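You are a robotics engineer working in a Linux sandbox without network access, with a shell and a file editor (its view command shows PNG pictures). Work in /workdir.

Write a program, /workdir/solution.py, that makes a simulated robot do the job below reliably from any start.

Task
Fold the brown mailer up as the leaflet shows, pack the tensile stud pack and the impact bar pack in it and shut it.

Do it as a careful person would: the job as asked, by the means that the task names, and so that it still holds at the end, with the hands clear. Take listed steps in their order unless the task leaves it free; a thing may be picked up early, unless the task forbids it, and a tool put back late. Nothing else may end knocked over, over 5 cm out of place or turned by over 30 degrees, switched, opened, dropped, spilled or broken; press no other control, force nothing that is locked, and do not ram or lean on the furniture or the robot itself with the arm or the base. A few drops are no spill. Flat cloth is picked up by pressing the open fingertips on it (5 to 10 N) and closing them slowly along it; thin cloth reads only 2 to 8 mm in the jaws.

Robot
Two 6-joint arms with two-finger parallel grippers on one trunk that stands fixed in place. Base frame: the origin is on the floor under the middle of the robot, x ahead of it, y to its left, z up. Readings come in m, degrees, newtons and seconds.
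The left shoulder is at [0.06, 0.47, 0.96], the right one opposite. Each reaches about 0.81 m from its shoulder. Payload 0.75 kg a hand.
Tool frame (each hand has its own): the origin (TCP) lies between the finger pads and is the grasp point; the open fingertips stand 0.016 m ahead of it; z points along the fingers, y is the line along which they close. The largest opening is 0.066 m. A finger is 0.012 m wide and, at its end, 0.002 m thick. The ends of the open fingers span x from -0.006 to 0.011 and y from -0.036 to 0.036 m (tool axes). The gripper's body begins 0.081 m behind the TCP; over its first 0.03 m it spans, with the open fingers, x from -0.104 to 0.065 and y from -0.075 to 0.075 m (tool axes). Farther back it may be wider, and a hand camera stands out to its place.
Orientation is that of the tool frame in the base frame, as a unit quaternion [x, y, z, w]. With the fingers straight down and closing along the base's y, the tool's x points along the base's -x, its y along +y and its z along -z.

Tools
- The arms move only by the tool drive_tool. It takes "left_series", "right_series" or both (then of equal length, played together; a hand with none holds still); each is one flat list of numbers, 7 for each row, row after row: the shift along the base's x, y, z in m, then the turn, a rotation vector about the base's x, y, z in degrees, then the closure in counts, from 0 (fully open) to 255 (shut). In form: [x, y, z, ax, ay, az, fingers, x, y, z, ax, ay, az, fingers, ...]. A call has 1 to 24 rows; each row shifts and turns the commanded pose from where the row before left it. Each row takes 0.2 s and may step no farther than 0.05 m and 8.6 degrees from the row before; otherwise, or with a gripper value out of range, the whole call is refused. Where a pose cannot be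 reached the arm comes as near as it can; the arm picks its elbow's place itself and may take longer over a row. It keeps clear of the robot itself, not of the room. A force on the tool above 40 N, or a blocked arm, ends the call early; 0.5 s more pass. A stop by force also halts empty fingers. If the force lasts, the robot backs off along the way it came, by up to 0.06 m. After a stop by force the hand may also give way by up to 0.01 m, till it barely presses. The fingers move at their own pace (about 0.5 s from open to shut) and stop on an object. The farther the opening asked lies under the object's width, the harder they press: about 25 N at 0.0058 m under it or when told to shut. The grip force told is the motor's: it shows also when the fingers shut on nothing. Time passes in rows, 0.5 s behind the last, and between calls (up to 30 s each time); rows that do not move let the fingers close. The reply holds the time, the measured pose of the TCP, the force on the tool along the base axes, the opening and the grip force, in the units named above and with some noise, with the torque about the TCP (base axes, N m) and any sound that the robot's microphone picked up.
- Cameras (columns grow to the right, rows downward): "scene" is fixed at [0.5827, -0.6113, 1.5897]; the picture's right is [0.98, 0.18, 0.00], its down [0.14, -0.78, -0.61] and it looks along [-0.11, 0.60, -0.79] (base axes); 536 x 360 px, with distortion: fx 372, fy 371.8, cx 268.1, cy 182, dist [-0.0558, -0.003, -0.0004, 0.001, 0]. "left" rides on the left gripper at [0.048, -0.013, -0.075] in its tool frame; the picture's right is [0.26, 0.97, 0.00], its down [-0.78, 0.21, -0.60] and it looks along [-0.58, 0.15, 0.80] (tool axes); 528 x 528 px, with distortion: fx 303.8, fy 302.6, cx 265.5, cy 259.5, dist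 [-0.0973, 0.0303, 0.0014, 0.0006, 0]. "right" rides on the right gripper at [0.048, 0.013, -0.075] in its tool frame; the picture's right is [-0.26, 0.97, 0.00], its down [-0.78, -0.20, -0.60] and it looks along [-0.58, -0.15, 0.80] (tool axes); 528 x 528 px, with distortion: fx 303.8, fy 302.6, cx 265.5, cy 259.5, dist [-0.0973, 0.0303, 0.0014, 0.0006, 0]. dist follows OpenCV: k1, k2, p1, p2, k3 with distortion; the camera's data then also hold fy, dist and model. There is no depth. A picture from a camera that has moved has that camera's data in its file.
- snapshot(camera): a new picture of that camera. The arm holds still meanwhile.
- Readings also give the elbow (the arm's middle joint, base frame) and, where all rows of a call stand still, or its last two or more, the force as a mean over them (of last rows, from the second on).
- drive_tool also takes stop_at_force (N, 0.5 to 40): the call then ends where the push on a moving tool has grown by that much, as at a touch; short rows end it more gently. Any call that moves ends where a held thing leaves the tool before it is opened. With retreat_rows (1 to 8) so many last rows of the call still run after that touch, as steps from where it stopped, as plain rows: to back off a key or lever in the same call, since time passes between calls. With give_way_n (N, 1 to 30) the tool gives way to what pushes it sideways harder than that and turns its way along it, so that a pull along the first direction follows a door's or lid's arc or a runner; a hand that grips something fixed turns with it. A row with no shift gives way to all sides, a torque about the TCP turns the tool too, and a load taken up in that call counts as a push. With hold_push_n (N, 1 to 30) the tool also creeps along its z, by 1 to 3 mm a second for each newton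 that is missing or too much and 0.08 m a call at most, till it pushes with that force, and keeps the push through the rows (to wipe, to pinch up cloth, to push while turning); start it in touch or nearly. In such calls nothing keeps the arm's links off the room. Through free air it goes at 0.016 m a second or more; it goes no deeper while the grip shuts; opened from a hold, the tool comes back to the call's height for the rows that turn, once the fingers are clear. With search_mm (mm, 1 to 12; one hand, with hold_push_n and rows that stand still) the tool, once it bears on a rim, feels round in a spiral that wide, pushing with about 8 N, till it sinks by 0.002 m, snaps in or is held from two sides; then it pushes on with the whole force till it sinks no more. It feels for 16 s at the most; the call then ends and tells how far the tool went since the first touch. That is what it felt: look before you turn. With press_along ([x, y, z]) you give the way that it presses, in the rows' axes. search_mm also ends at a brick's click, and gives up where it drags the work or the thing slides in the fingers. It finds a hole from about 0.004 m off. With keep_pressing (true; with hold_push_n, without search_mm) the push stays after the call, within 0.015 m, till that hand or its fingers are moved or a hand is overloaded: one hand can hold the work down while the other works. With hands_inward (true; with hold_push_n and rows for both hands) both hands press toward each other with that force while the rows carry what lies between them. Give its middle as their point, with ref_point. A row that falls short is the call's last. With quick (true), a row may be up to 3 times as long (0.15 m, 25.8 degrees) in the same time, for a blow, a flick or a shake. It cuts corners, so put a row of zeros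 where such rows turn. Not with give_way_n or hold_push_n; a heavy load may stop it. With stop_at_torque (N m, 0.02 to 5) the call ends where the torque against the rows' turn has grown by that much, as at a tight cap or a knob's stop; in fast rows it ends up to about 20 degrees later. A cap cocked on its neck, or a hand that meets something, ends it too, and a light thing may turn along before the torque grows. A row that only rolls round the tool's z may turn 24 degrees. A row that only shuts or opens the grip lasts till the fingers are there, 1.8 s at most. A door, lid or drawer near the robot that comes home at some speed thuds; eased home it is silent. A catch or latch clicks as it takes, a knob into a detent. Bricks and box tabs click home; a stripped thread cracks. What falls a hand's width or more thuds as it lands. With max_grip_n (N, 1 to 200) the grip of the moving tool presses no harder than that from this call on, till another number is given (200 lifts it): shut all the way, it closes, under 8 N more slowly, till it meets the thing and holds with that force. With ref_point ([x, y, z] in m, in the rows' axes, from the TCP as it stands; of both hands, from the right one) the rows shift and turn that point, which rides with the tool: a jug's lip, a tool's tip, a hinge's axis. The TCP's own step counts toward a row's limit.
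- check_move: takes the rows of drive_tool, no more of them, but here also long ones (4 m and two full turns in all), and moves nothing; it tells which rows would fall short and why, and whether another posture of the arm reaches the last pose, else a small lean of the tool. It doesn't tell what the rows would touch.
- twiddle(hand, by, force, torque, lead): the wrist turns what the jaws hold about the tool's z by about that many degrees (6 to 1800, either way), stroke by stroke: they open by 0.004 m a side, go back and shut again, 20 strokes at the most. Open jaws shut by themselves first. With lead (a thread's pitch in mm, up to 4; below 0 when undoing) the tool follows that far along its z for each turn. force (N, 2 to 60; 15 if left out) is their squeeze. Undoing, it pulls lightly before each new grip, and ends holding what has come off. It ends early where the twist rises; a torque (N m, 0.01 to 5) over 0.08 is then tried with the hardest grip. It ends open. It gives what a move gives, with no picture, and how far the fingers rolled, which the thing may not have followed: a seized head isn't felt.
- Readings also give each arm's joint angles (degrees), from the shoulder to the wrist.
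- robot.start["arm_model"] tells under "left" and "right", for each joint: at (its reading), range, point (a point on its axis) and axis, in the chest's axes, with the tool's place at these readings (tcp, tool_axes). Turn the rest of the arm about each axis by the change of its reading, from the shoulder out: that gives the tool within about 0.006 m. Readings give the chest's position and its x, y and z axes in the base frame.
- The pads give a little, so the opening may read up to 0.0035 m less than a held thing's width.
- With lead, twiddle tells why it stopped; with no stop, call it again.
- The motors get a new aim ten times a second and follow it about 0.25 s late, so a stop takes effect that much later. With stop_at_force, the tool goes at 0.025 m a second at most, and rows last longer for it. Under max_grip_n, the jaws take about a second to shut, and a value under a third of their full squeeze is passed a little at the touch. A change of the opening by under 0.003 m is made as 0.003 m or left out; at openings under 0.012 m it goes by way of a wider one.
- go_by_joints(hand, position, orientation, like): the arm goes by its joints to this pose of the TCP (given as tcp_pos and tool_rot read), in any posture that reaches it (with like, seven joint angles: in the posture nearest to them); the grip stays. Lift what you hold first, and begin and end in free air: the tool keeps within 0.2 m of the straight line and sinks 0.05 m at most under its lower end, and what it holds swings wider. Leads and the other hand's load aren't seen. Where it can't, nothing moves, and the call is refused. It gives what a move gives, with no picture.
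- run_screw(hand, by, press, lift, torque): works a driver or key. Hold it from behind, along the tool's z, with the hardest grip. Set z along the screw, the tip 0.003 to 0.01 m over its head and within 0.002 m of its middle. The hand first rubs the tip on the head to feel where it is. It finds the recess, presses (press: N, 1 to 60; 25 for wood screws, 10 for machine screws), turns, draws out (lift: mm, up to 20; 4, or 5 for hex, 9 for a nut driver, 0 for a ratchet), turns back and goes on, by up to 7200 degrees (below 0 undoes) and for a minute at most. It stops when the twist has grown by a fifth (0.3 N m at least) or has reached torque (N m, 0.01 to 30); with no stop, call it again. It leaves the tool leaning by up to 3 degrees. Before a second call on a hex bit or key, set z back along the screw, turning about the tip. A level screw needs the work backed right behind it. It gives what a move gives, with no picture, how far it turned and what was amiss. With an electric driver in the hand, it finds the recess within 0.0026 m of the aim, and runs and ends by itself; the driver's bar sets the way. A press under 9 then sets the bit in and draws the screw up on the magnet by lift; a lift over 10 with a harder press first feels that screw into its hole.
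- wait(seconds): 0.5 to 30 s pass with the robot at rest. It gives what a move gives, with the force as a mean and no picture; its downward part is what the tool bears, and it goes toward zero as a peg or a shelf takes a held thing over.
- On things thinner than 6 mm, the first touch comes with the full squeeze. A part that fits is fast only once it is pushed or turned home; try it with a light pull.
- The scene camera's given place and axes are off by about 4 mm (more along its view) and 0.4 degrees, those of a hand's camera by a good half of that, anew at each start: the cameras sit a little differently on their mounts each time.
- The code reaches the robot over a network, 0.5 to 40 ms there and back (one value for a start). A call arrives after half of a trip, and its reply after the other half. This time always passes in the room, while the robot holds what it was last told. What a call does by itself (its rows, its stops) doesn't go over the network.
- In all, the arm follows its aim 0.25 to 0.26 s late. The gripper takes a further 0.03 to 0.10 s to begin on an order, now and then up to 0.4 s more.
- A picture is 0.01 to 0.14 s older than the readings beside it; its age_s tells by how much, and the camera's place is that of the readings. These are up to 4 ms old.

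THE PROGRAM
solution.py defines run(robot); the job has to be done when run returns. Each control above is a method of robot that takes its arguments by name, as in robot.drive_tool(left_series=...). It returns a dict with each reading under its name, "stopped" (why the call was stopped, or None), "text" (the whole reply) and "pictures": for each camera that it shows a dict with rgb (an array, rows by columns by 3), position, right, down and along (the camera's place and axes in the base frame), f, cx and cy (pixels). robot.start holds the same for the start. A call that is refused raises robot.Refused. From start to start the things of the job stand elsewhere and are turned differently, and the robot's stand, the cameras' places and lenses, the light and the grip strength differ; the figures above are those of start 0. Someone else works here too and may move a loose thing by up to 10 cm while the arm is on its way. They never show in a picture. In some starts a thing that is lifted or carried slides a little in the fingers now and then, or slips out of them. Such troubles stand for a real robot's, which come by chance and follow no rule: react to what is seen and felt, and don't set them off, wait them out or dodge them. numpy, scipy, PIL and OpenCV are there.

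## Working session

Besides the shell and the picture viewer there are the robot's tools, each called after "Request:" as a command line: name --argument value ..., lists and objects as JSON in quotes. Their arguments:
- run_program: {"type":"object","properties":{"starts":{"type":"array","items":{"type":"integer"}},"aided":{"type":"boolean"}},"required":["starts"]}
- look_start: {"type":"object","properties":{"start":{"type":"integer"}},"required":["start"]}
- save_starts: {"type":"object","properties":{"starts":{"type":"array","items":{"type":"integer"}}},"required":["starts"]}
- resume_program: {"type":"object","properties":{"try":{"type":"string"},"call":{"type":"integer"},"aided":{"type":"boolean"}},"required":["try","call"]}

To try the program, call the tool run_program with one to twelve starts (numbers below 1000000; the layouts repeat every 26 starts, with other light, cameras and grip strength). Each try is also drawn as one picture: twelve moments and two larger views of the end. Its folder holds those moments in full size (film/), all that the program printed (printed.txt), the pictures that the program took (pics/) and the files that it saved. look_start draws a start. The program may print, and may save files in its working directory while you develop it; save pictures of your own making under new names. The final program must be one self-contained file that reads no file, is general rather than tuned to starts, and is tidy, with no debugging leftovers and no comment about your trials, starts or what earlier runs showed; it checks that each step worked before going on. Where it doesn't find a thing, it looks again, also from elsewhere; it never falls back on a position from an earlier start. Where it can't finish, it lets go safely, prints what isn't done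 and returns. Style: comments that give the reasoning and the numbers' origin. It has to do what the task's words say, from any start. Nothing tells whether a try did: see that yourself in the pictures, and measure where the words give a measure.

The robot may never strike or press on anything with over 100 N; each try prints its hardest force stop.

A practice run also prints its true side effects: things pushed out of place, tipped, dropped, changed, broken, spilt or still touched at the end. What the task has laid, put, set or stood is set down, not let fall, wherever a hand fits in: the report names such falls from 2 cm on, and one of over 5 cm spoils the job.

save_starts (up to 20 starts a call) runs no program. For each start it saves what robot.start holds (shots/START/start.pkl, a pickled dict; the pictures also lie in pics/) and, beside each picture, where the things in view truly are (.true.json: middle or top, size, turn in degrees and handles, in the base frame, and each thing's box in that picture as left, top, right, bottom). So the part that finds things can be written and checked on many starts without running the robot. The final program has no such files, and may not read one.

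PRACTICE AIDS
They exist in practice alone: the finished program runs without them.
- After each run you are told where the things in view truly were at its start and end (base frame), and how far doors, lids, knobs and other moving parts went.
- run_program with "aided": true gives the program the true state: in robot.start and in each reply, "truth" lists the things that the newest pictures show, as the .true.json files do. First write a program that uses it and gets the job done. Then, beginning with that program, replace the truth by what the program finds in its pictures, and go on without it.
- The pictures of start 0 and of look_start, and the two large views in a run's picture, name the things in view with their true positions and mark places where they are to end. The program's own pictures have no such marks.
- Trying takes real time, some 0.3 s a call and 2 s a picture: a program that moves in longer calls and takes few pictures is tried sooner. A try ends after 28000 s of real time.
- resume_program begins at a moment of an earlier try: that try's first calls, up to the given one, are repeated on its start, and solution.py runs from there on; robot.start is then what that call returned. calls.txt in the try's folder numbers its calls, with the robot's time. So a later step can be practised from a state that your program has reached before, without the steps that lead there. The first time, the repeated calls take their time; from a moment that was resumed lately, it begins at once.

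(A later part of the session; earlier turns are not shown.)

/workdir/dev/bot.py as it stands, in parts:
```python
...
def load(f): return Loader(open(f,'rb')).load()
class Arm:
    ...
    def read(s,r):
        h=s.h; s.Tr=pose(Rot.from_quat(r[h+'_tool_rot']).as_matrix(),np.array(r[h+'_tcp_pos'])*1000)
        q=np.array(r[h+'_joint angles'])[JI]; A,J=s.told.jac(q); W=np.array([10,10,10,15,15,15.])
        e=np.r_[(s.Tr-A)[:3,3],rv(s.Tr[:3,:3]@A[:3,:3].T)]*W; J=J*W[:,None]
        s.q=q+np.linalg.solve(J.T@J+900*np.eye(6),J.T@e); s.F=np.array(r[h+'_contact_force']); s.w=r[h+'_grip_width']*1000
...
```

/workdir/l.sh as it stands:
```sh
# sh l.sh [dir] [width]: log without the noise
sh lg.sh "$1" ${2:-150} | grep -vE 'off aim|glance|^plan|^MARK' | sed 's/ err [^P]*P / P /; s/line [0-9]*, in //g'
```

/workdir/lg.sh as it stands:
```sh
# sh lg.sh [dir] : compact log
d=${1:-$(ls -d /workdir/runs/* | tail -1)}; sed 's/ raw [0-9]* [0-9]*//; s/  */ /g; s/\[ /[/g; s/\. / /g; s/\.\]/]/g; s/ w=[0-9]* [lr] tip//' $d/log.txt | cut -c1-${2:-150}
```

```bash
cd /workdir && sh lg.sh runs/102_start55 170; sh lg.sh runs/103_start55 170; for s in 55 67 58 54 56 61; do echo == $s; sh l.sh runs/100_start$s 170 | grep -A14 -E '^[0-9]+ top' | head -48; done
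```

```text
RESUME /workdir/runs/100_start55/state_540.pkl 0.42
plan squeeze right 0 {}
546 shut 8.4 21.7 [94.7 -0.1 17 ] err [-0.3 -0.1 -1 ] P [0.3 -0 -1 ] box [2 2 1] -90.0 0 outerR=89.9 topR=70.1 innerR=109.9 front=84.9 back=83.3
547 light 8.4 22.1 [94.6 0 17 ] err [-0.4 0 -1 ] P [0.6 -0.2 -0.6] box [2 2 1] -89.0 0 outerR=89.9 topR=70.1 innerR=109.9 front=84.9 back=83.3
548 slide 8.4 22.5 [94.3 0.1 17.1] err [-0.4 0.2 5.1] P [-0.3 0.2 -7.7] box [2 2 1] -90.0 0 outerR=90.0 topR=70.1 innerR=110.0 front=84.9 back=83.3
549 slide 8.4 22.4 [94.3 0.2 17 ] err [-0.5 0.3 5 ] P [0.1 -0.1 -10.7] box [2 2 1] -90.0 0 outerR=89.9 topR=70.3 innerR=109.8 front=84.9 back=83.3
550 slide 8.4 22.2 [94.2 0.1 16.9] err [-0.5 0.2 4.9] P [0.6 -0.4 -13.8] box [2 2 1] -90.0 0 outerR=89.9 topR=70.7 innerR=109.4 front=84.9 back=83.3
551 slide 8.4 23.0 [94.3 0.1 16.9] err [-0.5 0.2 4.9] P [0.1 -0.1 -17.8] box [2 2 1] -90.0 0 outerR=89.9 topR=71.4 innerR=108.7 front=84.9 back=83.3
 ODD 552 ["right hand out of reach, approached as far as the arm can: row 1 (row 1: the arm can't take that pose from this posture; short by 0.0 m and 5.0 degrees)"]
552 loose 15.4 0.1 [93.6 0.6 16.8] err [-1.1 0.8 4.9] P [1.6 -1 -17 ] box [2 2 -0] -90.0 0 outerR=89.8 topR=69.7 innerR=108.8 front=84.9 back=83.4
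RESUME /workdir/runs/100_start55/state_540.pkl 0.42
plan squeeze right 0 {}
545 15 14.9 0.4 tilt [-0.1 -0.3 -0.2] [96.2 0.1 18.2] err [1.2 0.1 -1.8] P [-0.8 0.3 -0.1] box [2 2 -0] -90.0 0 outerR=89.8 topR=69.5 innerR=108.8 front=84.9 back=83.3
546 8 9.1 5.6 tilt [0 -0.3 -0.1] [96.3 0.2 17.8] err [1.3 0.2 -2.2] P [0.2 -0.3 0.7] box [4 2 -0] -89.0 0 outerR=89.9 topR=70.9 innerR=109.2 front=84.9 back=83.3
547 slide 9.1 6.9 tilt [0.1 0.4 0 ] [96 0.6 13.6] err [-0.3 0.4 0.8] P [2.8 -1.7 -2.2] box [4 2 -0] -89.0 0 outerR=89.9 topR=78.9 innerR=101.4 front=84.9 back=83.7
 ODD 548 ['heard: click, click']
548 slide 9.1 6.5 tilt [-0.6 0.2 -0.3] [97.4 -1.4 6.7] err [1.1 -1.6 -1.9] P [1.8 -1.1 -3.7] box [5 1 1] -90.0 0 outerR=89.7 topR=80.4 innerR=100.0 front=87.1 back=87.1
549 slide 9.1 6.6 tilt [-0.6 0.2 -0.4] [97.7 -1.7 1 ] err [1.3 -1.9 -2 ] P [1.9 -1.2 -7.3] box [5 1 1] -90.0 0 outerR=89.7 topR=80.4 innerR=99.9 front=87.5 back=87.4
 ODD 550 ["right hand out of reach, approached as far as the arm can: row 1 (row 1: the arm can't take that pose from this posture; short by 0.0 m and 3.0 degrees)"]
550 loose 15.1 0.1 tilt [-0.5 0.5 -0.3] [96.8 -0.8 1.2] err [0.5 -1.1 -1.8] P [3.4 -2.2 -6.5] box [3 2 -0] -90.0 0 outerR=89.6 topR=80.4 innerR=98.8 front=87.6 back=87.6
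551 wait 15.1 0.1 tilt [-0.5 0.4 -0.3] [97 -1 1.1] err [0.6 -1.2 -1.9] P [3.5 -2.2 -6.3] box [3 2 -0] -90.0 0 outerR=89.6 topR=80.4 innerR=98.8 front=87.6 back=87.6
552 up 15.1 0.1 tilt [1.5 2.7 -0.1] [97 1.5 18 ] err [0.6 1.2 0.2] P [26.5 -16.4 24.1] box [6 1 -0] -90.0 0 outerR=89.6 topR=80.5 innerR=98.8 front=87.7 back=87.7
553 6N 9.1 8.0 tilt [1.4 2.7 0.1] [98.1 0.6 18.9] err [1.7 0.4 1.1] P [27.7 -17.1 26 ] box [5 0 2] -90.0 1 outerR=89.7 topR=81.1 innerR=99.3 front=87.7 back=87.7
554 slide 9.1 8.1 tilt [1.5 2.8 -0 ] [97.6 0.8 18 ] err [1.2 0.6 4.1] P [26.5 -16.3 18.3] box [5 1 1] -90.0 0 outerR=89.7 topR=81.1 innerR=99.3 front=87.7 back=87.7
555 slide 9.6 6.1 tilt [1.3 2.9 -0.2] [97.6 0.5 11.9] err [1.2 0.3 -1.2] P [29.3 -18.1 19.2] box [5 1 1] -90.0 0 outerR=89.7 topR=81.2 innerR=99.2 front=87.7 back=87.7
556 slide 9.1 5.3 tilt [0.7 2.3 -0.4] [100.2 -1.9 0.7] err [3.9 -2.1 -6.1] P [27.6 -16.9 18.4] box [8 -1 1] -90.0 0 outerR=89.6 topR=81.4 innerR=99.0 front=87.7 back=87.8
557 loose 15.1 0.1 tilt [0.8 2.5 -0.3] [99.4 -1.4 1.1] err [3 -1.6 -5.8] P [29.2 -17.9 19.1] box [7 0 1] -90.0 0 outerR=89.6 topR=81.2 innerR=98.0 front=87.7 back=87.8
== 55
497 top [74.2 -0.5 63.8] P [-5.7 3.1 -6.4] box [1 3 -0] -90.0 0 outerR=90.4 topR=52.8 innerR=40.0 front=87.1 back=87.3?
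498 down [65.7 -4 8.9] P [-2.1 1.6 3.2] box [1 3 -0] -90.0 0 outerR=88.9 topR=98.1 innerR=56.9 front=87.2 back=87.4
501 shut [88.4 -0.8 11.7] P [-3.2 1.3 2.8] box [-4 5 1] -89.0 0 outerR=89.9 topR=70.4 innerR=109.7 front=85.2 back=85.1
503 loose [87.9 -0.4 10.9] P [-3.3 1.3 -4.6] box [-4 5 -0] -89.0 0 outerR=89.8 topR=69.7 innerR=108.9 front=85.2 back=85.1
505 again [89.5 -1.5 1.6] P [-2.1 0.5 3.7] box [-3 5 -0] -89.0 0 outerR=89.9 topR=70.7 innerR=109.4 front=84.9 back=83.4
507 open [91.5 -1.3 4.3] P [-4.4 1.8 2.6] box [-7 6 -0] -90.0 0 outerR=89.8 topR=69.5 innerR=109.1 front=84.9 back=83.4
 either [131 9]
515 look 0.95 503 err [-2.2 -2.8] 0.6 {'front': (85, 0), 'back': (83, -1), 'fearR': (90, -3), 'topR': (70, 11), 'innerR': (109, -10)}
519 press [93.6 0.3 61 ] P [2.2 -1.4 -9.2] box [2 3 1] -90.0 0 outerR=89.8 topR=69.8 innerR=108.8 front=84.9 back=83.4
527 press [94 -29.8 61.3] P [-0.4 0.1 -15.9] box [3 3 -0] -89.0 0 outerR=89.8 topR=69.9 innerR=108.6 front=84.9 back=83.3
532 press [93.2 30.7 61 ] P [0.4 -0.4 -14.4] box [4 3 -0] -89.0 0 outerR=89.8 topR=69.9 innerR=108.5 front=84.9 back=83.3
 either [107 17]
540 look 0.89 472 err [-2.4 -2.5] 0.6 {'front': (85, 0), 'back': (83, 0), 'lid': (-19, 0), 'fearR': (90, -3), 'topR': (70, 11), 'innerR': (109, -10)}
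===== sideR 1
550 hold [-49.1 -0.1 1 ] P [-1 -0.7 -3.6] box [2 2 -0] -90.0 0
--
657 top [68.2 4.5 75 ] P [-4.3 4.1 -17 ] box [2 3 -0] -89.0 0 outerR=58.4 topR=58.8 innerR=59.1 front=86.5 back=85.7?
STOP 658 stopped in row 13 (right hand): the force on the tool passed [(array([1., -0., 2]), array([-2., -6., 7])), (array([6., 13., 4]), array([4., 2., 42]))]
FAILED <lambda> latch_side roll_side follow go go drive
670 look 0.87 443 err [-2.9 -2.7] -0.3 {'outerR': (52, -1), 'topR': (56, -5), 'innerR': (57, 8)}
GAVE UP sideR {'back': 83, 'front': 85, 'lid': -19, 'outerR': 52, 'topR': 56, 'innerR': 57}
STOPPED main job step need
== 67
502 top [73.2 1.2 61.8] P [2.9 -2.2 0.9] box [-2 8 -0] -85.0 0 outerR=90.4 topR=61.5 innerR=39.2 front=87.8 back=87.6?
503 down [63 0.3 11.5] P [0.5 0.4 -6.9] box [-2 8 -0] -85.0 0 outerR=88.8 topR=98.2 innerR=53.0 front=87.8 back=87.8
506 shut [86.4 2.4 14.4] P [-1.2 0.5 -4.2] box [-9 13 1] -86.0 0 outerR=90.0 topR=70.3 innerR=109.8 front=86.9 back=86.9
508 loose [89.7 -1.1 2.5] P [0.8 -1.3 -5.3] box [-7 11 -0] -86.0 0 outerR=89.9 topR=69.4 innerR=109.3 front=86.9 back=86.9
510 again [88.6 -0.5 2.6] P [0.5 -0.8 -1.8] box [-7 12 -0] -86.0 0 outerR=89.9 topR=71.1 innerR=109.0 front=86.8 back=86.7
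512 open [89.1 -0.7 6.3] P [0.1 -0.7 2 ] box [-15 14 -0] -87.0 0 outerR=89.9 topR=69.4 innerR=109.2 front=86.8 back=86.6
 either [115 -25]
520 look 0.83 525 err [0.6 -6.8] 0.3 {'front': (87, 0), 'back': (87, -1), 'topR': (69, 11), 'innerR': (109, -10)}
525 press [92.3 1.6 62.1] P [-0.7 0.6 -14.4] box [-3 8 -0] -86.0 0 outerR=89.8 topR=69.7 innerR=108.9 front=86.8 back=86.6
532 press [93.8 -30.2 62.1] P [-2.1 1.7 -18.3] box [-2 8 -0] -87.0 0 outerR=89.8 topR=69.9 innerR=108.7 front=86.8 back=86.5
541 press [91.9 28.9 62 ] P [0.7 -0.3 -12.1] box [-2 8 -0] -86.0 0 outerR=89.8 topR=69.9 innerR=108.6 front=86.8 back=86.5
 either [91 14]
548 look 0.85 543 err [0.7 -6.2] -0.1 {'front': (87, 0), 'back': (86, -1), 'lid': (-17, 1), 'topR': (70, 11), 'innerR': (109, -10)}
===== sideR 1
560 hold [-25.1 0.6 1.7] P [-1.1 -1 -4.3] box [-1 6 -0] -86.0 0
--
666 top [77.9 9.8 77.5] P [0.3 -0.1 -10.8] box [-1 8 -0] -86.0 0 outerR=49.6 topR=58.0 innerR=62.1 front=86.3? back=88.1
STOP 667 stopped in row 18 (right hand): the force on the tool passed [(array([0., 0., -1]), array([-3., -5., 1])), (array([5., 8., 4]), array([25., -8., 34]))]
FAILED <lambda> latch_side roll_side follow go go drive
679 look 0.89 622 err [0.5 -6.6] 0.3 {'fearR': (85, 3), 'outerR': (45, 0), 'topR': (56, -20), 'innerR': (54, 22)}
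GAVE UP sideR {'back': 84, 'lid': -17, 'front': 85, 'outerR': 45, 'topR': 56, 'innerR': 54}
STOPPED main job step need
== 58
507 top [76 3.3 59.8] P [0.8 -0.8 -5.1] box [-1 1 -0] -85.0 0 outerR=90.4 topR=79.6 innerR=25.4 front=88.4? back=91.2
508 down [62.5 -0.4 14.2] P [2.6 -1.1 -6.5] box [-1 1 -0] -85.0 0 outerR=89.8 topR=98.9 innerR=52.0 front=88.5 back=91.3
511 shut [85.6 2.1 16.8] P [1.1 -1 -6.6] box [-9 5 1] -86.0 0 outerR=90.0 topR=70.8 innerR=109.3 front=84.9 back=89.6
513 loose [85.5 2.2 16.7] P [-0.3 0.3 -15.6] box [-8 5 -0] -86.0 0 outerR=89.8 topR=69.6 innerR=108.9 front=84.9 back=89.6
515 again [87.7 -0.1 3.2] P [2.7 -2.3 -3.5] box [-6 6 1] -87.0 0 outerR=90.0 topR=70.6 innerR=109.5 front=84.9 back=89.5
517 open [88.1 -1.4 7.2] P [1 -0.8 -0.2] box [-7 6 -0] -87.0 0 outerR=89.8 topR=69.5 innerR=109.0 front=84.9 back=89.4
 either [89 -31]
525 look 0.90 542 err [0.1 0.8] 0.5 {'front': (85, -1), 'back': (89, -3), 'lid': (-20, 4), 'topR': (70, 11), 'innerR': (109, -10)}
530 press [92.1 1.8 62.7] P [1.1 -0.9 -12.4] box [-2 1 -0] -87.0 0 outerR=89.8 topR=69.8 innerR=108.7 front=84.9 back=88.4
539 press [93.8 -29.1 62.9] P [-0.9 0.5 -17.3] box [-2 1 -0] -87.0 0 outerR=89.8 topR=69.9 innerR=108.5 front=84.8 back=83.5
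547 press [92.1 31.5 62.9] P [-0.3 0.1 -14.2] box [-3 2 -0] -86.0 0 outerR=90.0 topR=69.7 innerR=108.6 front=84.8 back=83.5
 either [104 30]
555 look 0.89 616 err [0.5 0 ] -0.0 {'front': (85, -1), 'back': (83, -2), 'lid': (-20, 2), 'topR': (70, 11), 'innerR': (108, -10)}
===== sideR 1
562 hold [-23.5 0.5 4.6] P [0.9 0.8 -7.9] box [1 -0 -0] -86.0 0
--
717 top [-72.6 -0 65.7] P [-2.5 -1.9 3 ] box [-1 -0 -0] -86.0 0 outerL=90.3 topL=51.7 innerL=41.0 front=84.5 back=83.2
718 down [-65.7 2.4 12.1] P [1.3 0.7 -10.2] box [-1 -0 -0] -86.0 0 outerL=88.7 topL=90.4 innerL=63.1 front=84.5 back=84.3
721 shut [-86.5 3.4 14.4] P [2.5 1.1 -7.9] box [9 2 1] -86.0 0 outerL=90.0 topL=69.5 innerL=110.5 front=84.8 back=84.8
723 loose [-85.7 3.8 14.5] P [3.8 2.2 -17.3] box [8 2 -0] -86.0 0 outerL=89.5 topL=70.9 innerL=103.6 front=84.8 back=84.8
725 again [-87.4 1.6 4.6] P [1.8 0.7 -6.8] box [8 2 -0] -86.0 0 outerL=89.9 topL=70.3 innerL=109.8 front=84.9 back=84.9
727 open [-89.2 -0.2 7.4] P [4.6 3.2 -4.8] box [8 2 -0] -86.0 0 outerL=89.8 topL=69.5 innerL=109.1 front=84.9 back=84.9
 either [-10 128]
735 look 0.86 617 err [1 0.2] 0.7 {'front': (85, -1), 'back': (83, -2), 'fearL': (88, 4), 'topL': (49, -5), 'innerL': (64, 5), 'fearR': (87, 3), 'bearR': (87, 3), 'outerR
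FAILED <lambda> latch_side need
745 look 0.86 617 err [0.4 0.1] 0.8 {'fearL': (88, 3), 'outerL': (51, 0), 'topL': (49, -4), 'innerL': (64, 4), 'fearR': (87, 3), 'bearR': (87, 3), 'outerR': (52, 38), 'to
===== sideL 1
STOP 759 stopped in row 2 (right hand): the force on the tool passed [(array([-3., 0., 0]), array([-5., 1., -5])), (array([-1., 0., 1]), array([-3., 16., 18]))]
FAILED <lambda> latch_side roll_side hold press to go go line 198
771 look 0.86 604 err [0.4 0.5] 0.3 {'fearL': (88, 3), 'outerL': (50, -1), 'topL': (49, -5), 'innerL': (64, 5), 'outerR': (51, 39), 'topR': (44, 37), 'innerR': (65, 34)}
===== sideL 2
--
805 top [-64.3 6.5 80.8] P [-1.2 1.9 -14 ] box [-0 -1 -0] -86.0 0 outerL=65.2 topL=60.4 innerL=56.3 front=86.4 back=86.4
STOP 806 stopped in row 7 (left hand): the force on the tool passed i [(array([2., -5., 0]), array([-4., 1., 51])), (array([-1., -2., 2]), array([2., 10., 13]))]
FAILED <lambda> latch_side roll_side follow go go drive
818 look 0.82 542 err [-0.3 0.4] 0.7 {'outerL': (51, 0), 'topL': (50, -10), 'innerL': (58, 9), 'bearR': (87, 3), 'outerR': (47, 43), 'topR': (52, 29), 'innerR': (65, 34)}
===== sideL 3
828 hold [24.6 0.3 3.3] P [1.3 -0.9 -12.6] box [0 -0 -0] -86.0 0
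832 top [-62.9 5.3 80.6] P [-4.6 -0.3 -13.5] box [0 -0 -0] -86.0 0 outerL=63.5 topL=56.3 innerL=61.2 front=86.4 back=86.3
STOP 833 stopped in row 8 (left hand): the force on the tool passed i [(array([2., -4., 1]), array([-4., 1., 50])), (array([0., 1., 2]), array([-0., 8., 12]))]
FAILED <lambda> latch_side roll_side follow go go drive
845 look 0.82 498 err [-0.3 -0.3] 0.4 {'outerL': (51, -1), 'topL': (50, -7), 'innerL': (61, 8), 'bearR': (84, 6), 'outerR': (45, 45), 'topR': (54, 28), 'innerR': (64, 36)
GAVE UP sideL {'outerL': 51, 'back': 83, 'topL': 50, 'innerL': 61, 'lid': -22, 'front': 85}
STOPPED main job step need
== 54
460 top [74.1 2.7 66.2] P [-3.5 1.8 -7.6] box [-4 3 -0] -85.0 0 outerR=90.4 topR=52.0 innerR=38.1 front=86.1? back=86.7
461 down [63.7 1.7 13.9] P [1.7 -1.1 -4.8] box [-4 3 -0] -85.0 0 outerR=89.0 topR=98.0 innerR=52.8 front=86.2 back=86.7
464 shut [85.3 4.8 16.3] P [0.6 -1.5 -2.4] box [-12 6 1] -85.0 0 outerR=89.9 topR=71.1 innerR=109.0 front=86.0 back=85.8
466 loose [89.6 1.3 2.8] P [0.8 -1.7 -4.9] box [-9 5 -0] -85.0 0 outerR=89.6 topR=77.9 innerR=101.2 front=86.0 back=85.7
468 again [89.7 1.5 3.1] P [-1.6 0.3 -3.2] box [-8 5 -0] -85.0 0 outerR=89.7 topR=79.6 innerR=100.7 front=85.9 back=84.3
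470 open [88.1 3.2 8.8] P [-0.7 -0.6 -0.9] box [-10 6 -0] -85.0 0 outerR=89.6 topR=79.8 innerR=99.4 front=85.9 back=84.2
 either [124 -23]
478 look 0.92 570 err [2.4 -2.9] -0.7 {'front': (86, 0), 'back': (84, -1), 'fearR': (90, -8)}
 ODD 483 ['heard: click, click']
483 press [93.6 0.2 61.1] P [0.7 -0.5 -11.7] box [-2 3 -0] -85.0 0 outerR=89.7 topR=83.2 innerR=96.0 front=87.9 back=87.8
 either [115]
491 look 0.88 564 err [2.2 -2.6] -0.6 {'front': (88, 0), 'back': (88, -1), 'lid': (-21, 1), 'innerR': (96, 3)}
DONE sideR {'back': 88, 'front': 88, 'innerR': 96, 'topR': 84, 'outerR': 90, 'lid': -21}
===== sideL 0
501 hold [24.2 -0.3 1.6] P [-7.2 5.2 -24.3] box [-2 3 -0] -85.0 0
--
528 top [-74.2 0.9 64.1] P [-0.4 -1.2 1.4] box [-3 3 -0] -85.0 0 outerL=90.4 topL=55.8 innerL=39.2 front=88.0 back=87.9
529 down [-64.9 -1.7 10 ] P [1.7 1.9 6.9] box [-3 3 -0] -85.0 0 outerL=88.9 topL=98.2 innerL=54.1 front=88.0 back=87.9
STOP 530 stopped in row 1 (left hand): the held thing left the tool; [(array([-3., 3., 1]), array([-5., 2., -11])), (array([-2., -3., 1]), array([9., 7., 13]))]
 ODD 531 ['right hand out of reach, approached as far as the arm can: row 2 (row 2: the arm would meet the other arm; short by 0.024 m and 2.0 degrees)']
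FAILED <lambda> latch_side roll_side squeeze_side to go go drive
 ODD 533 ['left hand out of reach, approached as far as the arm can: row 2 (row 2: the arm would meet the other arm; short by 0.018 m and 1.0 degrees)']
withdraw <lambda> latch_side roll_side squeeze_side to go go driv
 either [-5 35]
543 look 0.90 564 err [2.8 -3.2] -0.2 {'fearL': (89, 3), 'outerL': (49, -3), 'topL': (56, -34), 'innerL': (32, 38), 'innerR': (96, 3)}
===== sideL 1
552 hold [24.9 0 1.6] P [0.3 -0.2 -17.4] box [-3 2 -0] -84.0 0
555 top [-64.1 1.8 76.5] P [1 5.8 -20.3] box [-2 3 -0] -84.0 0 outerL=68.2 topL=79.2 innerL=33.3 front=88.6 back=88.7
STOP 556 stopped in row 7 (left hand): the force on the tool passed i [(array([-0., -2., 5]), array([0., 5., 52])), (array([-2., -3., 3]), array([5., 11., 19]))]
FAILED <lambda> latch_side roll_side follow go go drive
568 look 0.89 478 err [3.5 -2.4] -0.4 {'outerL': (50, -3), 'topL': (58, -35), 'innerL': (33, 37), 'innerR': (96, 3)}
===== sideL 2
577 hold [25.6 -0 1.6] P [1.7 -1.4 -14.9] box [-3 2 -0] -84.0 0
582 top [-58.8 0.6 76.2] P [-6.7 2.8 -13.4] box [-3 2 -0] -84.0 0 outerL=74.9 topL=78.0 innerL=34.2 front=90.5 back=88.9
STOP 583 stopped in row 7 (left hand): the force on the tool passed i [(array([2., -4., 2]), array([-1., 1., 52])), (array([-3., -4., 3]), array([8., 9., 18]))]
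FAILED <lambda> latch_side roll_side follow go go drive
595 look 0.88 460 err [2.7 -2.2] -0.5 {'outerL': (50, -3), 'topL': (58, -35), 'innerL': (33, 38), 'innerR': (96, 3)}
===== sideL 3
605 hold [24.6 0.7 1.7] P [1.7 -1.3 -13.9] box [-3 2 -0] -84.0 0
609 top [-60.9 0.9 76.6] P [-2.4 4.9 -18.2] box [-3 2 -0] -84.0 0 outerL=73.2 topL=79.8 innerL=31.9 front=89.9 back=89.4
STOP 610 stopped in row 7 (left hand): the force on the tool passed i [(array([-1., -1., 4]), array([-2., 3., 52])), (array([-2., -4., 2]), array([1., 8., 12]))]
FAILED <lambda> latch_side roll_side follow go go drive
622 look 0.89 539 err [2.9 -2.6] -0.7 {'outerL': (50, 2), 'topL': (58, -36), 'innerL': (33, 36), 'innerR': (96, 3)}
GAVE UP sideL {'back': 89, 'front': 90, 'outerL': 50, 'topL': 58, 'innerL': 33, 'lid': -21}
STOPPED main job step need
== 56
653 top [74.8 0.8 66.3] P [-10 7.8 -18.6] box [1 9 -0] -85.0 0 outerR=90.4 topR=50.5 innerR=40.9 front=88.0? back=90.4
654 down [65.2 2.1 12.4] P [1 -1.3 -0.6] box [1 9 -0] -85.0 0 outerR=88.8 topR=98.2 innerR=54.1 front=88.1 back=90.4
657 shut [86.4 4.8 16.6] P [-0.2 -1.3 -1.2] box [-9 12 1] -85.0 0 outerR=90.0 topR=70.5 innerR=109.5 front=87.2 back=88.5
 ODD 658 ['heard: click, click']
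659 loose [90 2 3.3] P [-0.8 -0.9 -5.1] box [-7 11 -0] -85.0 0 outerR=89.6 topR=80.9 innerR=98.4 front=87.8 back=88.5
661 again [88.6 2.8 3.5] P [-0.3 -1.2 -0.6] box [-7 12 -0] -85.0 0 outerR=89.7 topR=81.9 innerR=98.5 front=87.9 back=88.5
663 open [89.7 3.8 10 ] P [-2.3 -0.1 1.7] box [-18 15 -0] -86.0 0 outerR=89.6 topR=81.9 innerR=97.3 front=87.9 back=88.6
 either [126 -11]
671 look 0.88 464 err [0.1 -9.1] 0.3 {'front': (88, -1), 'back': (89, -2)}
 either [146]
677 look 0.90 435 err [-0.1 -9.1] 0.4 {'front': (88, -1), 'back': (89, -2), 'lid': (-19, 3)}
DONE sideR {'front': 88, 'outerR': 90, 'back': 89, 'topR': 82, 'innerR': 97, 'lid': -19}
===== sideL 0
684 hold [25.3 -0.6 2 ] P [2 -1.3 -15.8] box [0 9 -0] -86.0 0
689 landed [-232.5 -2.4 -1 ] P [3.6 4 -13.6] box [0 9 -0] -86.0 0 outerL=0.0 topL=0.1 innerL=-0.0 front=88.0 back=88.6
--
713 top [-71.7 0.5 63.9] P [-2.5 -1.7 1.9] box [0 10 -0] -86.0 0 outerL=90.5 topL=53.9 innerL=41.0 front=88.0 back=88.6
714 down [-64.9 1.4 10.9] P [0.2 0 -3.5] box [0 10 -0] -86.0 0 outerL=89.9 topL=98.7 innerL=54.7 front=88.0 back=88.6
717 shut [-84.2 1.7 13.1] P [0.9 0.5 -3.3] box [11 11 1] -85.0 0 outerL=89.9 topL=72.1 innerL=108.0 front=87.7 back=88.7
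719 loose [-86.9 -1.2 3.6] P [-1.2 -1.1 -2.3] box [10 10 -0] -85.0 0 outerL=89.7 topL=78.1 innerL=101.2 front=87.7 back=88.7
 ODD 721 ['heard: click, click']
721 again [-85.8 -0.5 3.8] P [0.6 0.4 -0.9] box [10 10 1] -85.0 0 outerL=89.8 topL=80.2 innerL=100.2 front=88.7 back=88.8
723 open [-87.8 0 6.3] P [1.8 0.6 3 ] box [22 13 -0] -84.0 0 outerL=89.6 topL=80.1 innerL=99.1 front=89.1 back=89.1
 either [98 17]
731 look 0.87 493 err [-0.2 -9.5] -0.1 {'front': (89, 0), 'back': (89, -2)}
 either [113]
737 look 0.85 440 err [-0.4 -9.2] -0.2 {'front': (89, 0), 'back': (89, -2), 'lid': (-19, 2)}
DONE sideL {'outerL': 90, 'topL': 80, 'front': 89, 'innerL': 99, 'back': 89, 'lid': -19}
===== ten 0
 see ten 0 0.96 [603 -143 756] 41.0 0 err [-8.8 -2 0.2] -0.3 in box [198 198 15] -55
 see imp 0 1.00 [620 -240 756] -17.0 0 err [-8.6 -1.1 0.3] 0.1 in box [296 205 15] 67
== 61
432 top [72.4 1.2 67.8] P [2.5 -2.6 -2 ] box [-4 -2 -0] -85.0 0 outerR=90.4 topR=58.8 innerR=23.3 front=87.8? back=89.2
433 down [63.8 2.9 14.6] P [2.4 -2.1 -8.4] box [-4 -2 -0] -85.0 0 outerR=88.8 topR=98.3 innerR=52.0 front=88.0 back=89.3
436 shut [83.8 2.7 17.2] P [0.8 -0.8 -4.8] box [-15 -1 1] -85.0 0 outerR=89.8 topR=73.8 innerR=106.4 front=87.1 back=87.9
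438 loose [89.1 -1.5 2.7] P [1.2 -1.4 -6.4] box [-11 -2 -0] -85.0 0 outerR=89.6 topR=79.5 innerR=99.7 front=87.1 back=87.8
 ODD 440 ['heard: click, click']
440 again [88.2 0.2 2.8] P [1.8 -2 -3.7] box [-11 -1 -0] -85.0 0 outerR=89.7 topR=80.5 innerR=99.9 front=87.4 back=87.8
442 open [86.4 0.9 8.5] P [2.8 -2.8 -0.8] box [-14 0 -0] -86.0 0 outerR=89.6 topR=80.6 innerR=98.6 front=87.7 back=87.9
 either [125 24]
450 look 0.90 540 err [4.3 3.1] 0.3 {'front': (88, -1), 'back': (88, -2), 'fearR': (90, -7), 'bearR': (90, -5)}
 either [139]
456 look 0.90 550 err [4.3 3 ] 0.3 {'front': (88, -1), 'back': (88, -2), 'lid': (-17, 2)}
DONE sideR {'back': 88, 'lid': -17, 'front': 88, 'outerR': 90, 'innerR': 99, 'topR': 81}
===== sideL 0
467 hold [24.8 2.1 2.9] P [1.2 -1.2 -16.4] box [-4 -3 -0] -86.0 0
472 landed [-230 -0.3 -0.7] P [0.3 0.6 -6.8] box [-4 -3 -0] -86.0 0 outerL=0.0 topL=-0.0 innerL=-0.0 front=87.9 back=87.9
--
499 top [-71.7 -2.8 65.1] P [-5.8 -4.3 0.3] box [-4 -3 -0] -86.0 0 outerL=90.5 topL=62.5 innerL=35.9 front=88.0 back=88.0
500 down [-64.9 -0.5 12 ] P [-4.1 -3.2 6.5] box [-4 -3 -0] -86.0 0 outerL=88.9 topL=98.3 innerL=54.3 front=88.0 back=88.0
STOP 501 stopped in row 1 (left hand): the held thing left the tool; [(array([-3., 4., 2]), array([-3., 13., -17])), (array([2., 4., 2]), array([6., 6., 14]))]
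 ODD 503 ['heard: click, click']
503 shut [-86.9 -0.5 11.1] P [1.9 1.3 -0.9] box [5 -2 1] -85.0 0 outerL=89.8 topL=80.2 innerL=100.2 front=88.7 back=88.6
505 loose [-86.4 -0.5 10.5] P [3.7 3.1 -12.4] box [5 -2 -0] -85.0 0 outerL=89.6 topL=80.4 innerL=98.8 front=89.0 back=88.9
507 again [-86.2 -0.4 3.9] P [1.5 1.2 -4 ] box [5 -2 -0] -85.0 0 outerL=90.4 topL=80.8 innerL=98.8 front=89.2 back=89.1
509 open [-87.3 -1.9 4.4] P [1.8 1.6 1.4] box [13 -0 -0] -85.0 0 outerL=89.6 topL=80.9 innerL=98.3 front=89.3 back=89.2
 either [98 1]
519 look 0.87 486 err [3.5 3.2] 0.2 {'front': (89, 0), 'back': (89, -2)}
 either [95]
525 look 0.88 535 err [3.4 3.4] 0.3 {'front': (89, 0), 'back': (89, -2), 'lid': (-17, 2)}
DONE sideL {'outerL': 90, 'back': 89, 'topL': 81, 'innerL': 98, 'lid': -17, 'front': 89}
===== ten 0
 see ten 0 1.00 [569 -178 748] 60.0 0 err [3.1 -2.1 -1.5] -0.3 in box [228 169 7] -35
```

```bash
cd /workdir && grep -nE 'STOP|off aim|=====|ODD' runs/100_start61/log.txt | sed -n '1,200p' | awk -F: '$1>150' | cut -c1-140 | head -40; echo; grep -nE 'STOP|off aim|=====|ODD' runs/100_start53/log.txt | awk -F: '$1>150' | cut -c1-170 | head -70
```

```text
175:  ODD 440 ['heard: click, click']
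184:===== sideL 0
202:STOP 501 stopped in row 1 (left hand): the held thing left the tool;  [(array([-3.,  4.,  2.]), array([ -3.,  13., -17.])), (array([2., 
203:  ODD 503 ['heard: click, click']
208:  off aim right 36.0 4.4
209:  off aim left 9.2 1.3
216:===== ten 0
221:  off aim right 8.5 1.0
222:  off aim right 8.8 1.0
223:  off aim right 8.6 1.1
224:  off aim right 8.6 1.3
226:  off aim right 11.5 1.5
228:  off aim right 10.5 1.3
236:===== imp 0
248:===== wings 0
263:===== tuck 0
279:STOP 662 stopped in row 2 (right hand): the held thing left the tool; [(array([-2.,  1., -1.]), array([ -2.,   5., -15.])), (array([2., 
283:STOP 666 stopped in row 1 (right hand): the held thing left the tool; [(array([-2.,  0., -0.]), array([  9.,  13., -21.])), (array([-2.,
287:STOP 671 stopped in row 4 (right hand): the held thing left the tool; [(array([ 7., -4., -1.]), array([  7.,  12., -21.])), (array([-2.,
288:  off aim right 7.7 0.6
289:  off aim left 12.0 1.0
293:===== press 0

153:===== earsL 0
171:===== sideR 0
199:STOP 525 stopped in row 1 (right hand): the held thing left the tool; [(array([-1.,  0.,  0.]), array([ 4., -2.,  4.])), (array([ 0.,  0., -1.]), array([ -6.,  -3., -
201:  ODD 529 ['heard: click, click']
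205:  off aim right 9.9 0.8
206:  off aim left 10.7 1.6
207:  off aim left 7.3 1.3
210:  off aim left 8.6 1.0
215:===== sideL 0
222:  off aim left 15.4 2.5
223:  off aim left 12.1 1.8
224:  off aim left 7.5 1.6
234:  off aim left 8.3 0.7
237:  off aim left 7.0 1.3
239:  off aim left 11.4 3.4
242:  off aim left 6.9 1.0
247:  ODD 613 ['heard: click, click']
250:  off aim left 9.3 5.0
251:  off aim left 10.0 3.0
254:  off aim left 8.4 2.8
259:===== ten 0
262:  off aim left 4.5 3.6
263:  off aim left 7.2 3.3
264:  off aim left 5.2 3.1
276:  off aim right 6.9 0.6
280:  off aim right 9.2 0.8
285:===== imp 0
297:===== wings 0
301:  off aim left 8.1 0.9
302:  off aim left 7.1 0.9
303:  off aim left 10.2 1.3
305:  off aim left 6.1 0.4
309:  off aim left 21.4 10.0
312:STOP 747 stopped in row 4 (left hand): the force on the tool passed i [(array([ 0., -0.,  1.]), array([-125.,  101.,   22.])), (array([-2., -2.,  3.]), array([-41.,  
314:  off aim left 29.2 4.9
315:  off aim right 9.1 0.9
316:  off aim left 19.0 1.0
320:===== wings 1
324:  off aim left 18.9 1.0
326:  off aim left 16.5 2.1
329:===== wings 2
333:  off aim left 16.1 1.9
334:  off aim left 18.1 1.8
337:===== wings 3
341:  off aim left 17.5 1.7
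342:  off aim left 17.0 1.9
345:STOPPED line 1180, in main line 1172, in job line 1162, in step line 687, in need
```

```bash
cd /workdir && cat > /tmp/a.py <<'E'
exec(open('/workdir/dev/off.py').read())
import glob
for r in ('100_start61','100_start53','100_start56'):
    F=sorted(glob.glob(f'/workdir/runs/{r}/state_*.pkl'),key=lambda f:int(f.split('_')[-1][:-4]))
    for f in F[::2]+F[-1:]:
        v=load(f); print(f[14:],*[(a.x[:,0].round(1),a.x[:,1].round(1)) for a in v['A'].values()])
E
OMP_NUM_THREADS=1 python3 /tmp/a.py | sed 's/array//g; s/  */ /g'; sed -n 296,312p runs/100_start53/log.txt | cut -c1-220; grep -n 'MARK' runs/100_start61/log.txt | tail -5
```

```text
100_start61/state_86.pkl (([ 0. , -0.3, 0. , 0.1, 0.1, 0. ]), ([1.1, 1.1, 1. , 0.9, 1. , 0.7])) (([ 0.1, 0. , -0.2, -0.1, 0. , 0. ]), ([1.1, 1.1, 1. , 1. , 0.8, 1.2]))
100_start61/state_122.pkl (([ 0.3, -0.1, 0.1, -0.1, -0. , 0.2]), ([1.2, 1.1, 1. , 0.9, 1. , 0.7])) (([-0.1, -0.2, 0.1, 0.2, -0. , -0.3]), ([1. , 1.2, 0.8, 0.9, 0.7, 1.1]))
100_start61/state_216.pkl (([ 0.1, 0.1, -0.1, -0. , 0.1, 0.2]), ([1.2, 1.1, 1. , 1.3, 1. , 1. ])) (([-0.1, 0.2, -0.1, -0.2, 0.4, 0.2]), ([1. , 1.1, 0.9, 0.9, 0.8, 1.2]))
100_start61/state_326.pkl (([ 0. , 0.4, -0.6, -0.2, 0.3, 0.1]), ([1.2, 1.2, 1. , 1.2, 0.9, 0.9])) (([ 0.2, 0. , -0.4, -0.5, -0.2, 0.6]), ([1. , 1.1, 0.9, 1. , 0.8, 1.3]))
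100_start61/state_456.pkl (([ 0.3, 0.2, -0.4, 0.3, 0. , -0. ]), ([1.2, 1.2, 1.1, 1.2, 0.8, 0.9])) (([ 0.3, 0.2, -0.9, -0.3, 0.3, 0.7]), ([1. , 1.1, 0.9, 0.9, 0.9, 1.3]))
100_start61/state_559.pkl (([ 0.2, -0. , -0.1, 0.2, 0. , 0.1]), ([1.2, 1.2, 1.1, 1.3, 0.8, 1. ])) (([ 0. , -0.1, 0.2, -0.1, -0.2, 0.1]), ([1. , 1.2, 1. , 0.9, 0.9, 1.4]))
100_start61/state_631.pkl (([ 0. , -0.2, 0.2, 0. , -0.1, 0. ]), ([1.2, 1.1, 1.1, 1.2, 0.8, 1. ])) (([-0.2, -0. , -0.1, 0.2, -0.1, -0.4]), ([1. , 1.2, 1. , 0.9, 0.9, 1.3]))
100_start61/state_682.pkl (([ 0.1, -0. , 0.2, 0. , -0. , 0.1]), ([1.2, 1.1, 1. , 1.2, 0.8, 0.9])) (([-0.1, -0. , -0.2, 0.1, 0.2, 0.1]), ([1. , 1.2, 1. , 0.9, 0.9, 1.3]))
100_start61/state_695.pkl (([-0. , 0.2, -0. , 0.1, 0. , -0. ]), ([1.2, 1.1, 1.1, 1.2, 0.8, 0.9])) (([-0.1, 0.1, -0.1, 0.1, 0.2, -0.2]), ([1. , 1.2, 1. , 0.9, 0.9, 1.3]))
100_start53/state_87.pkl (([-0. , -0.1, 0. , -0.1, 0. , -0. ]), ([1.2, 1.2, 0.9, 1.1, 0.8, 1. ])) (([0. , 0.1, 0. , 0.1, 0. , 0. ]), ([0.9, 1.2, 1.2, 1.2, 0.8, 1.2]))
100_start53/state_138.pkl (([-0.1, 0. , -0.1, -0.1, 0.3, -0. ]), ([1.2, 1.1, 0.9, 1.1, 0.8, 0.9])) (([-0. , -0.3, 0.4, 0.1, -0.3, 0. ]), ([0.9, 1.2, 1. , 1.4, 0.9, 1.2]))
100_start53/state_299.pkl (([-0.2, -0.2, 0.2, -0.1, 0.1, 0.1]), ([1.3, 1.1, 1. , 1.1, 0.9, 0.8])) (([ 0.1, -0.2, -0.1, 0.1, 0.3, 0.1]), ([0.9, 1.2, 1.1, 1.2, 1. , 1.1]))
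100_start53/state_411.pkl (([ 0.2, -0.6, 0.7, -0.1, -0.2, 0.3]), ([1.3, 1.2, 1. , 1.2, 1.1, 1. ])) (([ 0.5, -0.5, -0.1, 0.2, -0.6, 0.4]), ([0.9, 1.2, 1. , 1.4, 1.1, 1.2]))
100_start53/state_548.pkl (([ 0.1, -0.7, 1.3, -0.3, -0.8, -0.1]), ([1.3, 1.1, 1. , 1.4, 1.2, 1.1])) (([ 0. , 0. , -0.2, -0.2, 0.3, 0.4]), ([0.9, 1.2, 1.1, 1.2, 1.3, 1.1]))
100_start53/state_687.pkl (([ 0.4, -1.7, 4. , 0.6, -3.3, -0.5]), ([1.3, 1.2, 1. , 2. , 1.4, 1.4])) (([-0. , 0.1, 0.1, 0.1, -0. , -0.1]), ([0.9, 1.2, 1.1, 1.2, 1.3, 1.1]))
100_start53/state_760.pkl (([-0.3, -2. , 5.3, 0.9, -4. , -1. ]), ([1.3, 1.2, 1.1, 2. , 1.5, 1.5])) (([-0.2, -0.2, 0.3, 0.2, -0.4, -0.4]), ([0.9, 1.2, 1. , 1.2, 1.2, 1.1]))
100_start53/state_780.pkl (([-0.3, -2. , 5.3, 0.9, -4. , -1. ]), ([1.3, 1.2, 1.1, 2. , 1.5, 1.5])) (([-0.1, 0. , 0.1, 0.2, -0.1, -0.3]), ([0.9, 1.2, 1. , 1.2, 1.3, 1.1]))
100_start53/state_780.pkl (([-0.3, -2. , 5.3, 0.9, -4. , -1. ]), ([1.3, 1.2, 1.1, 2. , 1.5, 1.5])) (([-0.1, 0. , 0.1, 0.2, -0.1, -0.3]), ([0.9, 1.2, 1. , 1.2, 1.3, 1.1]))
100_start56/state_227.pkl (([ 0.2, 0.2, -0. , 0. , -0.1, 0.4]), ([0.8, 1.1, 1.2, 1.1, 1.1, 1.1])) (([-0. , -0.2, 0.4, 0.1, -0.1, -0.3]), ([1. , 1. , 0.8, 1.4, 1. , 1. ]))
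100_start56/state_267.pkl (([ 0.2, 0. , 0.1, 0. , -0.2, 0.3]), ([0.8, 1.1, 1.1, 1.1, 1.1, 1.1])) (([ 0. , -0.2, 0.3, -0.2, -0. , 0.3]), ([1. , 1.1, 0.9, 1.4, 1. , 1. ]))
100_start56/state_433.pkl (([-0.1, 0.2, -0.2, 0.2, -0.1, 0. ]), ([0.8, 1.1, 1. , 1.2, 0.8, 1.2])) (([ 0.1, -0.2, 0.3, 0.2, -0.2, -0. ]), ([0.9, 1.1, 1. , 1.4, 1.1, 1. ]))
100_start56/state_548.pkl (([-0. , 0.2, -0.1, -0.1, 0. , 0.3]), ([0.8, 1.1, 1. , 1.2, 0.8, 1.2])) (([ 0.2, -0.5, 0.2, -0.2, -0.2, 0.7]), ([0.9, 1.1, 1. , 1.3, 1. , 1. ]))
100_start56/state_677.pkl (([-0. , 0.1, 0.1, 0.2, 0. , 0.1]), ([0.8, 1.1, 1. , 1.2, 0.9, 1.2])) (([ 0.2, -0.5, 0.2, -0.4, 0.1, 0.4]), ([0.9, 1.1, 1. , 1.3, 1. , 1.1]))
100_start56/state_769.pkl (([ 0.2, 0.1, -0.1, -0.1, 0.3, 0.6]), ([0.9, 1.1, 1. , 1.1, 0.9, 1.2])) (([ 0.1, -0.5, 0.8, -0.1, -0.1, 0.4]), ([0.9, 1.1, 1. , 1.2, 1.1, 1.1]))
100_start56/state_837.pkl (([ 0.1, 0. , -0.1, 0. , -0.1, 0.2]), ([0.9, 1.1, 1. , 1.1, 0.9, 1.2])) (([ 0.1, -0.5, 0.3, 0.5, 0.1, -0.3]), ([0.9, 1.1, 1. , 1.2, 1.1, 1.1]))
100_start56/state_885.pkl (([ 0.1, 0.2, -0.2, 0.1, -0. , 0.3]), ([0.9, 1.1, 1. , 1.1, 0.9, 1.2])) (([ 0. , -0.8, 0.7, -0.1, 0.1, 0.4]), ([0.9, 1.1, 1. , 1.2, 1. , 1.1]))
100_start56/state_898.pkl (([-0.2, 0. , -0.1, 0.2, 0.1, 0.1]), ([0.9, 1.1, 1. , 1.1, 0.9, 1.2])) (([ 0.2, -1. , 0.6, -0.1, -0.2, 0.7]), ([0.9, 1.1, 1. , 1.2, 1. , 1.1]))
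MARK wings call 717 t 1306
===== wings 0
723 look 0.90 459 err [ 1.4 -0. ] 0.0 {}
plan wing left 8 {'plate': 14}
plan wing right 4 {}
  off aim left 8.1 0.9
  off aim left 7.1 0.9
  off aim left 10.2 1.3
730 glance 0.91 310 340 [0.3 0.3] 0.0
  off aim left 6.1 0.4
735 pinched w=2 l tip [-115.8   87.6  136.6] err [-0.8 -1.  -1.6] P [-0.4 -0.5  0.8] raw 4 7 box [-1.  0. -0.] -88.0 0 wingL=1.3 wingR=-1.1 lid=-17.3 back=89.3 tuck=-0.1
737 up w=2 l tip [-119.8   64.   141.4] err [-4.9 -4.6 -0.5] P [0.3 0.6 6. ] raw 14 6 box [-3. -3.  1.] -86.0 0 wingL=-1.1 wingR=-1.1 lid=-6.1 back=90.1 tuck=-0.1
740 pinched w=2 r tip [113.5  68.6 140.3] err [-1.5 -0.7 -1.6] P [ 2.1 -1.6  1.4] raw 10 5 box [-3. -2.  1.] -86.0 0 wingL=-0.9 wingR=0.9 lid=-5.5 back=90.1? tuck=-0.1
  off aim left 21.4 10.0
746 L free w=18 l tip [-128.1  -56.5  162.4] err [  3.2 -13.4 -16.3] P [-26.3 -20.4  48. ] raw 36 20 box [-70. -41.  47.] -85.0 17 wingL=87.0 wingR=87.0 lid=42.4 back=90.1? tuck=-0.1?
plan lid left 2 {}
STOP 747 stopped in row 4 (left hand): the force on the tool passed i [(array([ 0., -0.,  1.]), array([-125.,  101.,   22.])), (array([-2., -2.,  3.]), array([-41.,  50.,  28.]))]
247:MARK wings call 587 t 1113
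262:MARK tuck call 631 t 1222
272:MARK creased call 651 t 1267
292:MARK press call 682 t 1317
297:MARK end call 695 t 1367
```

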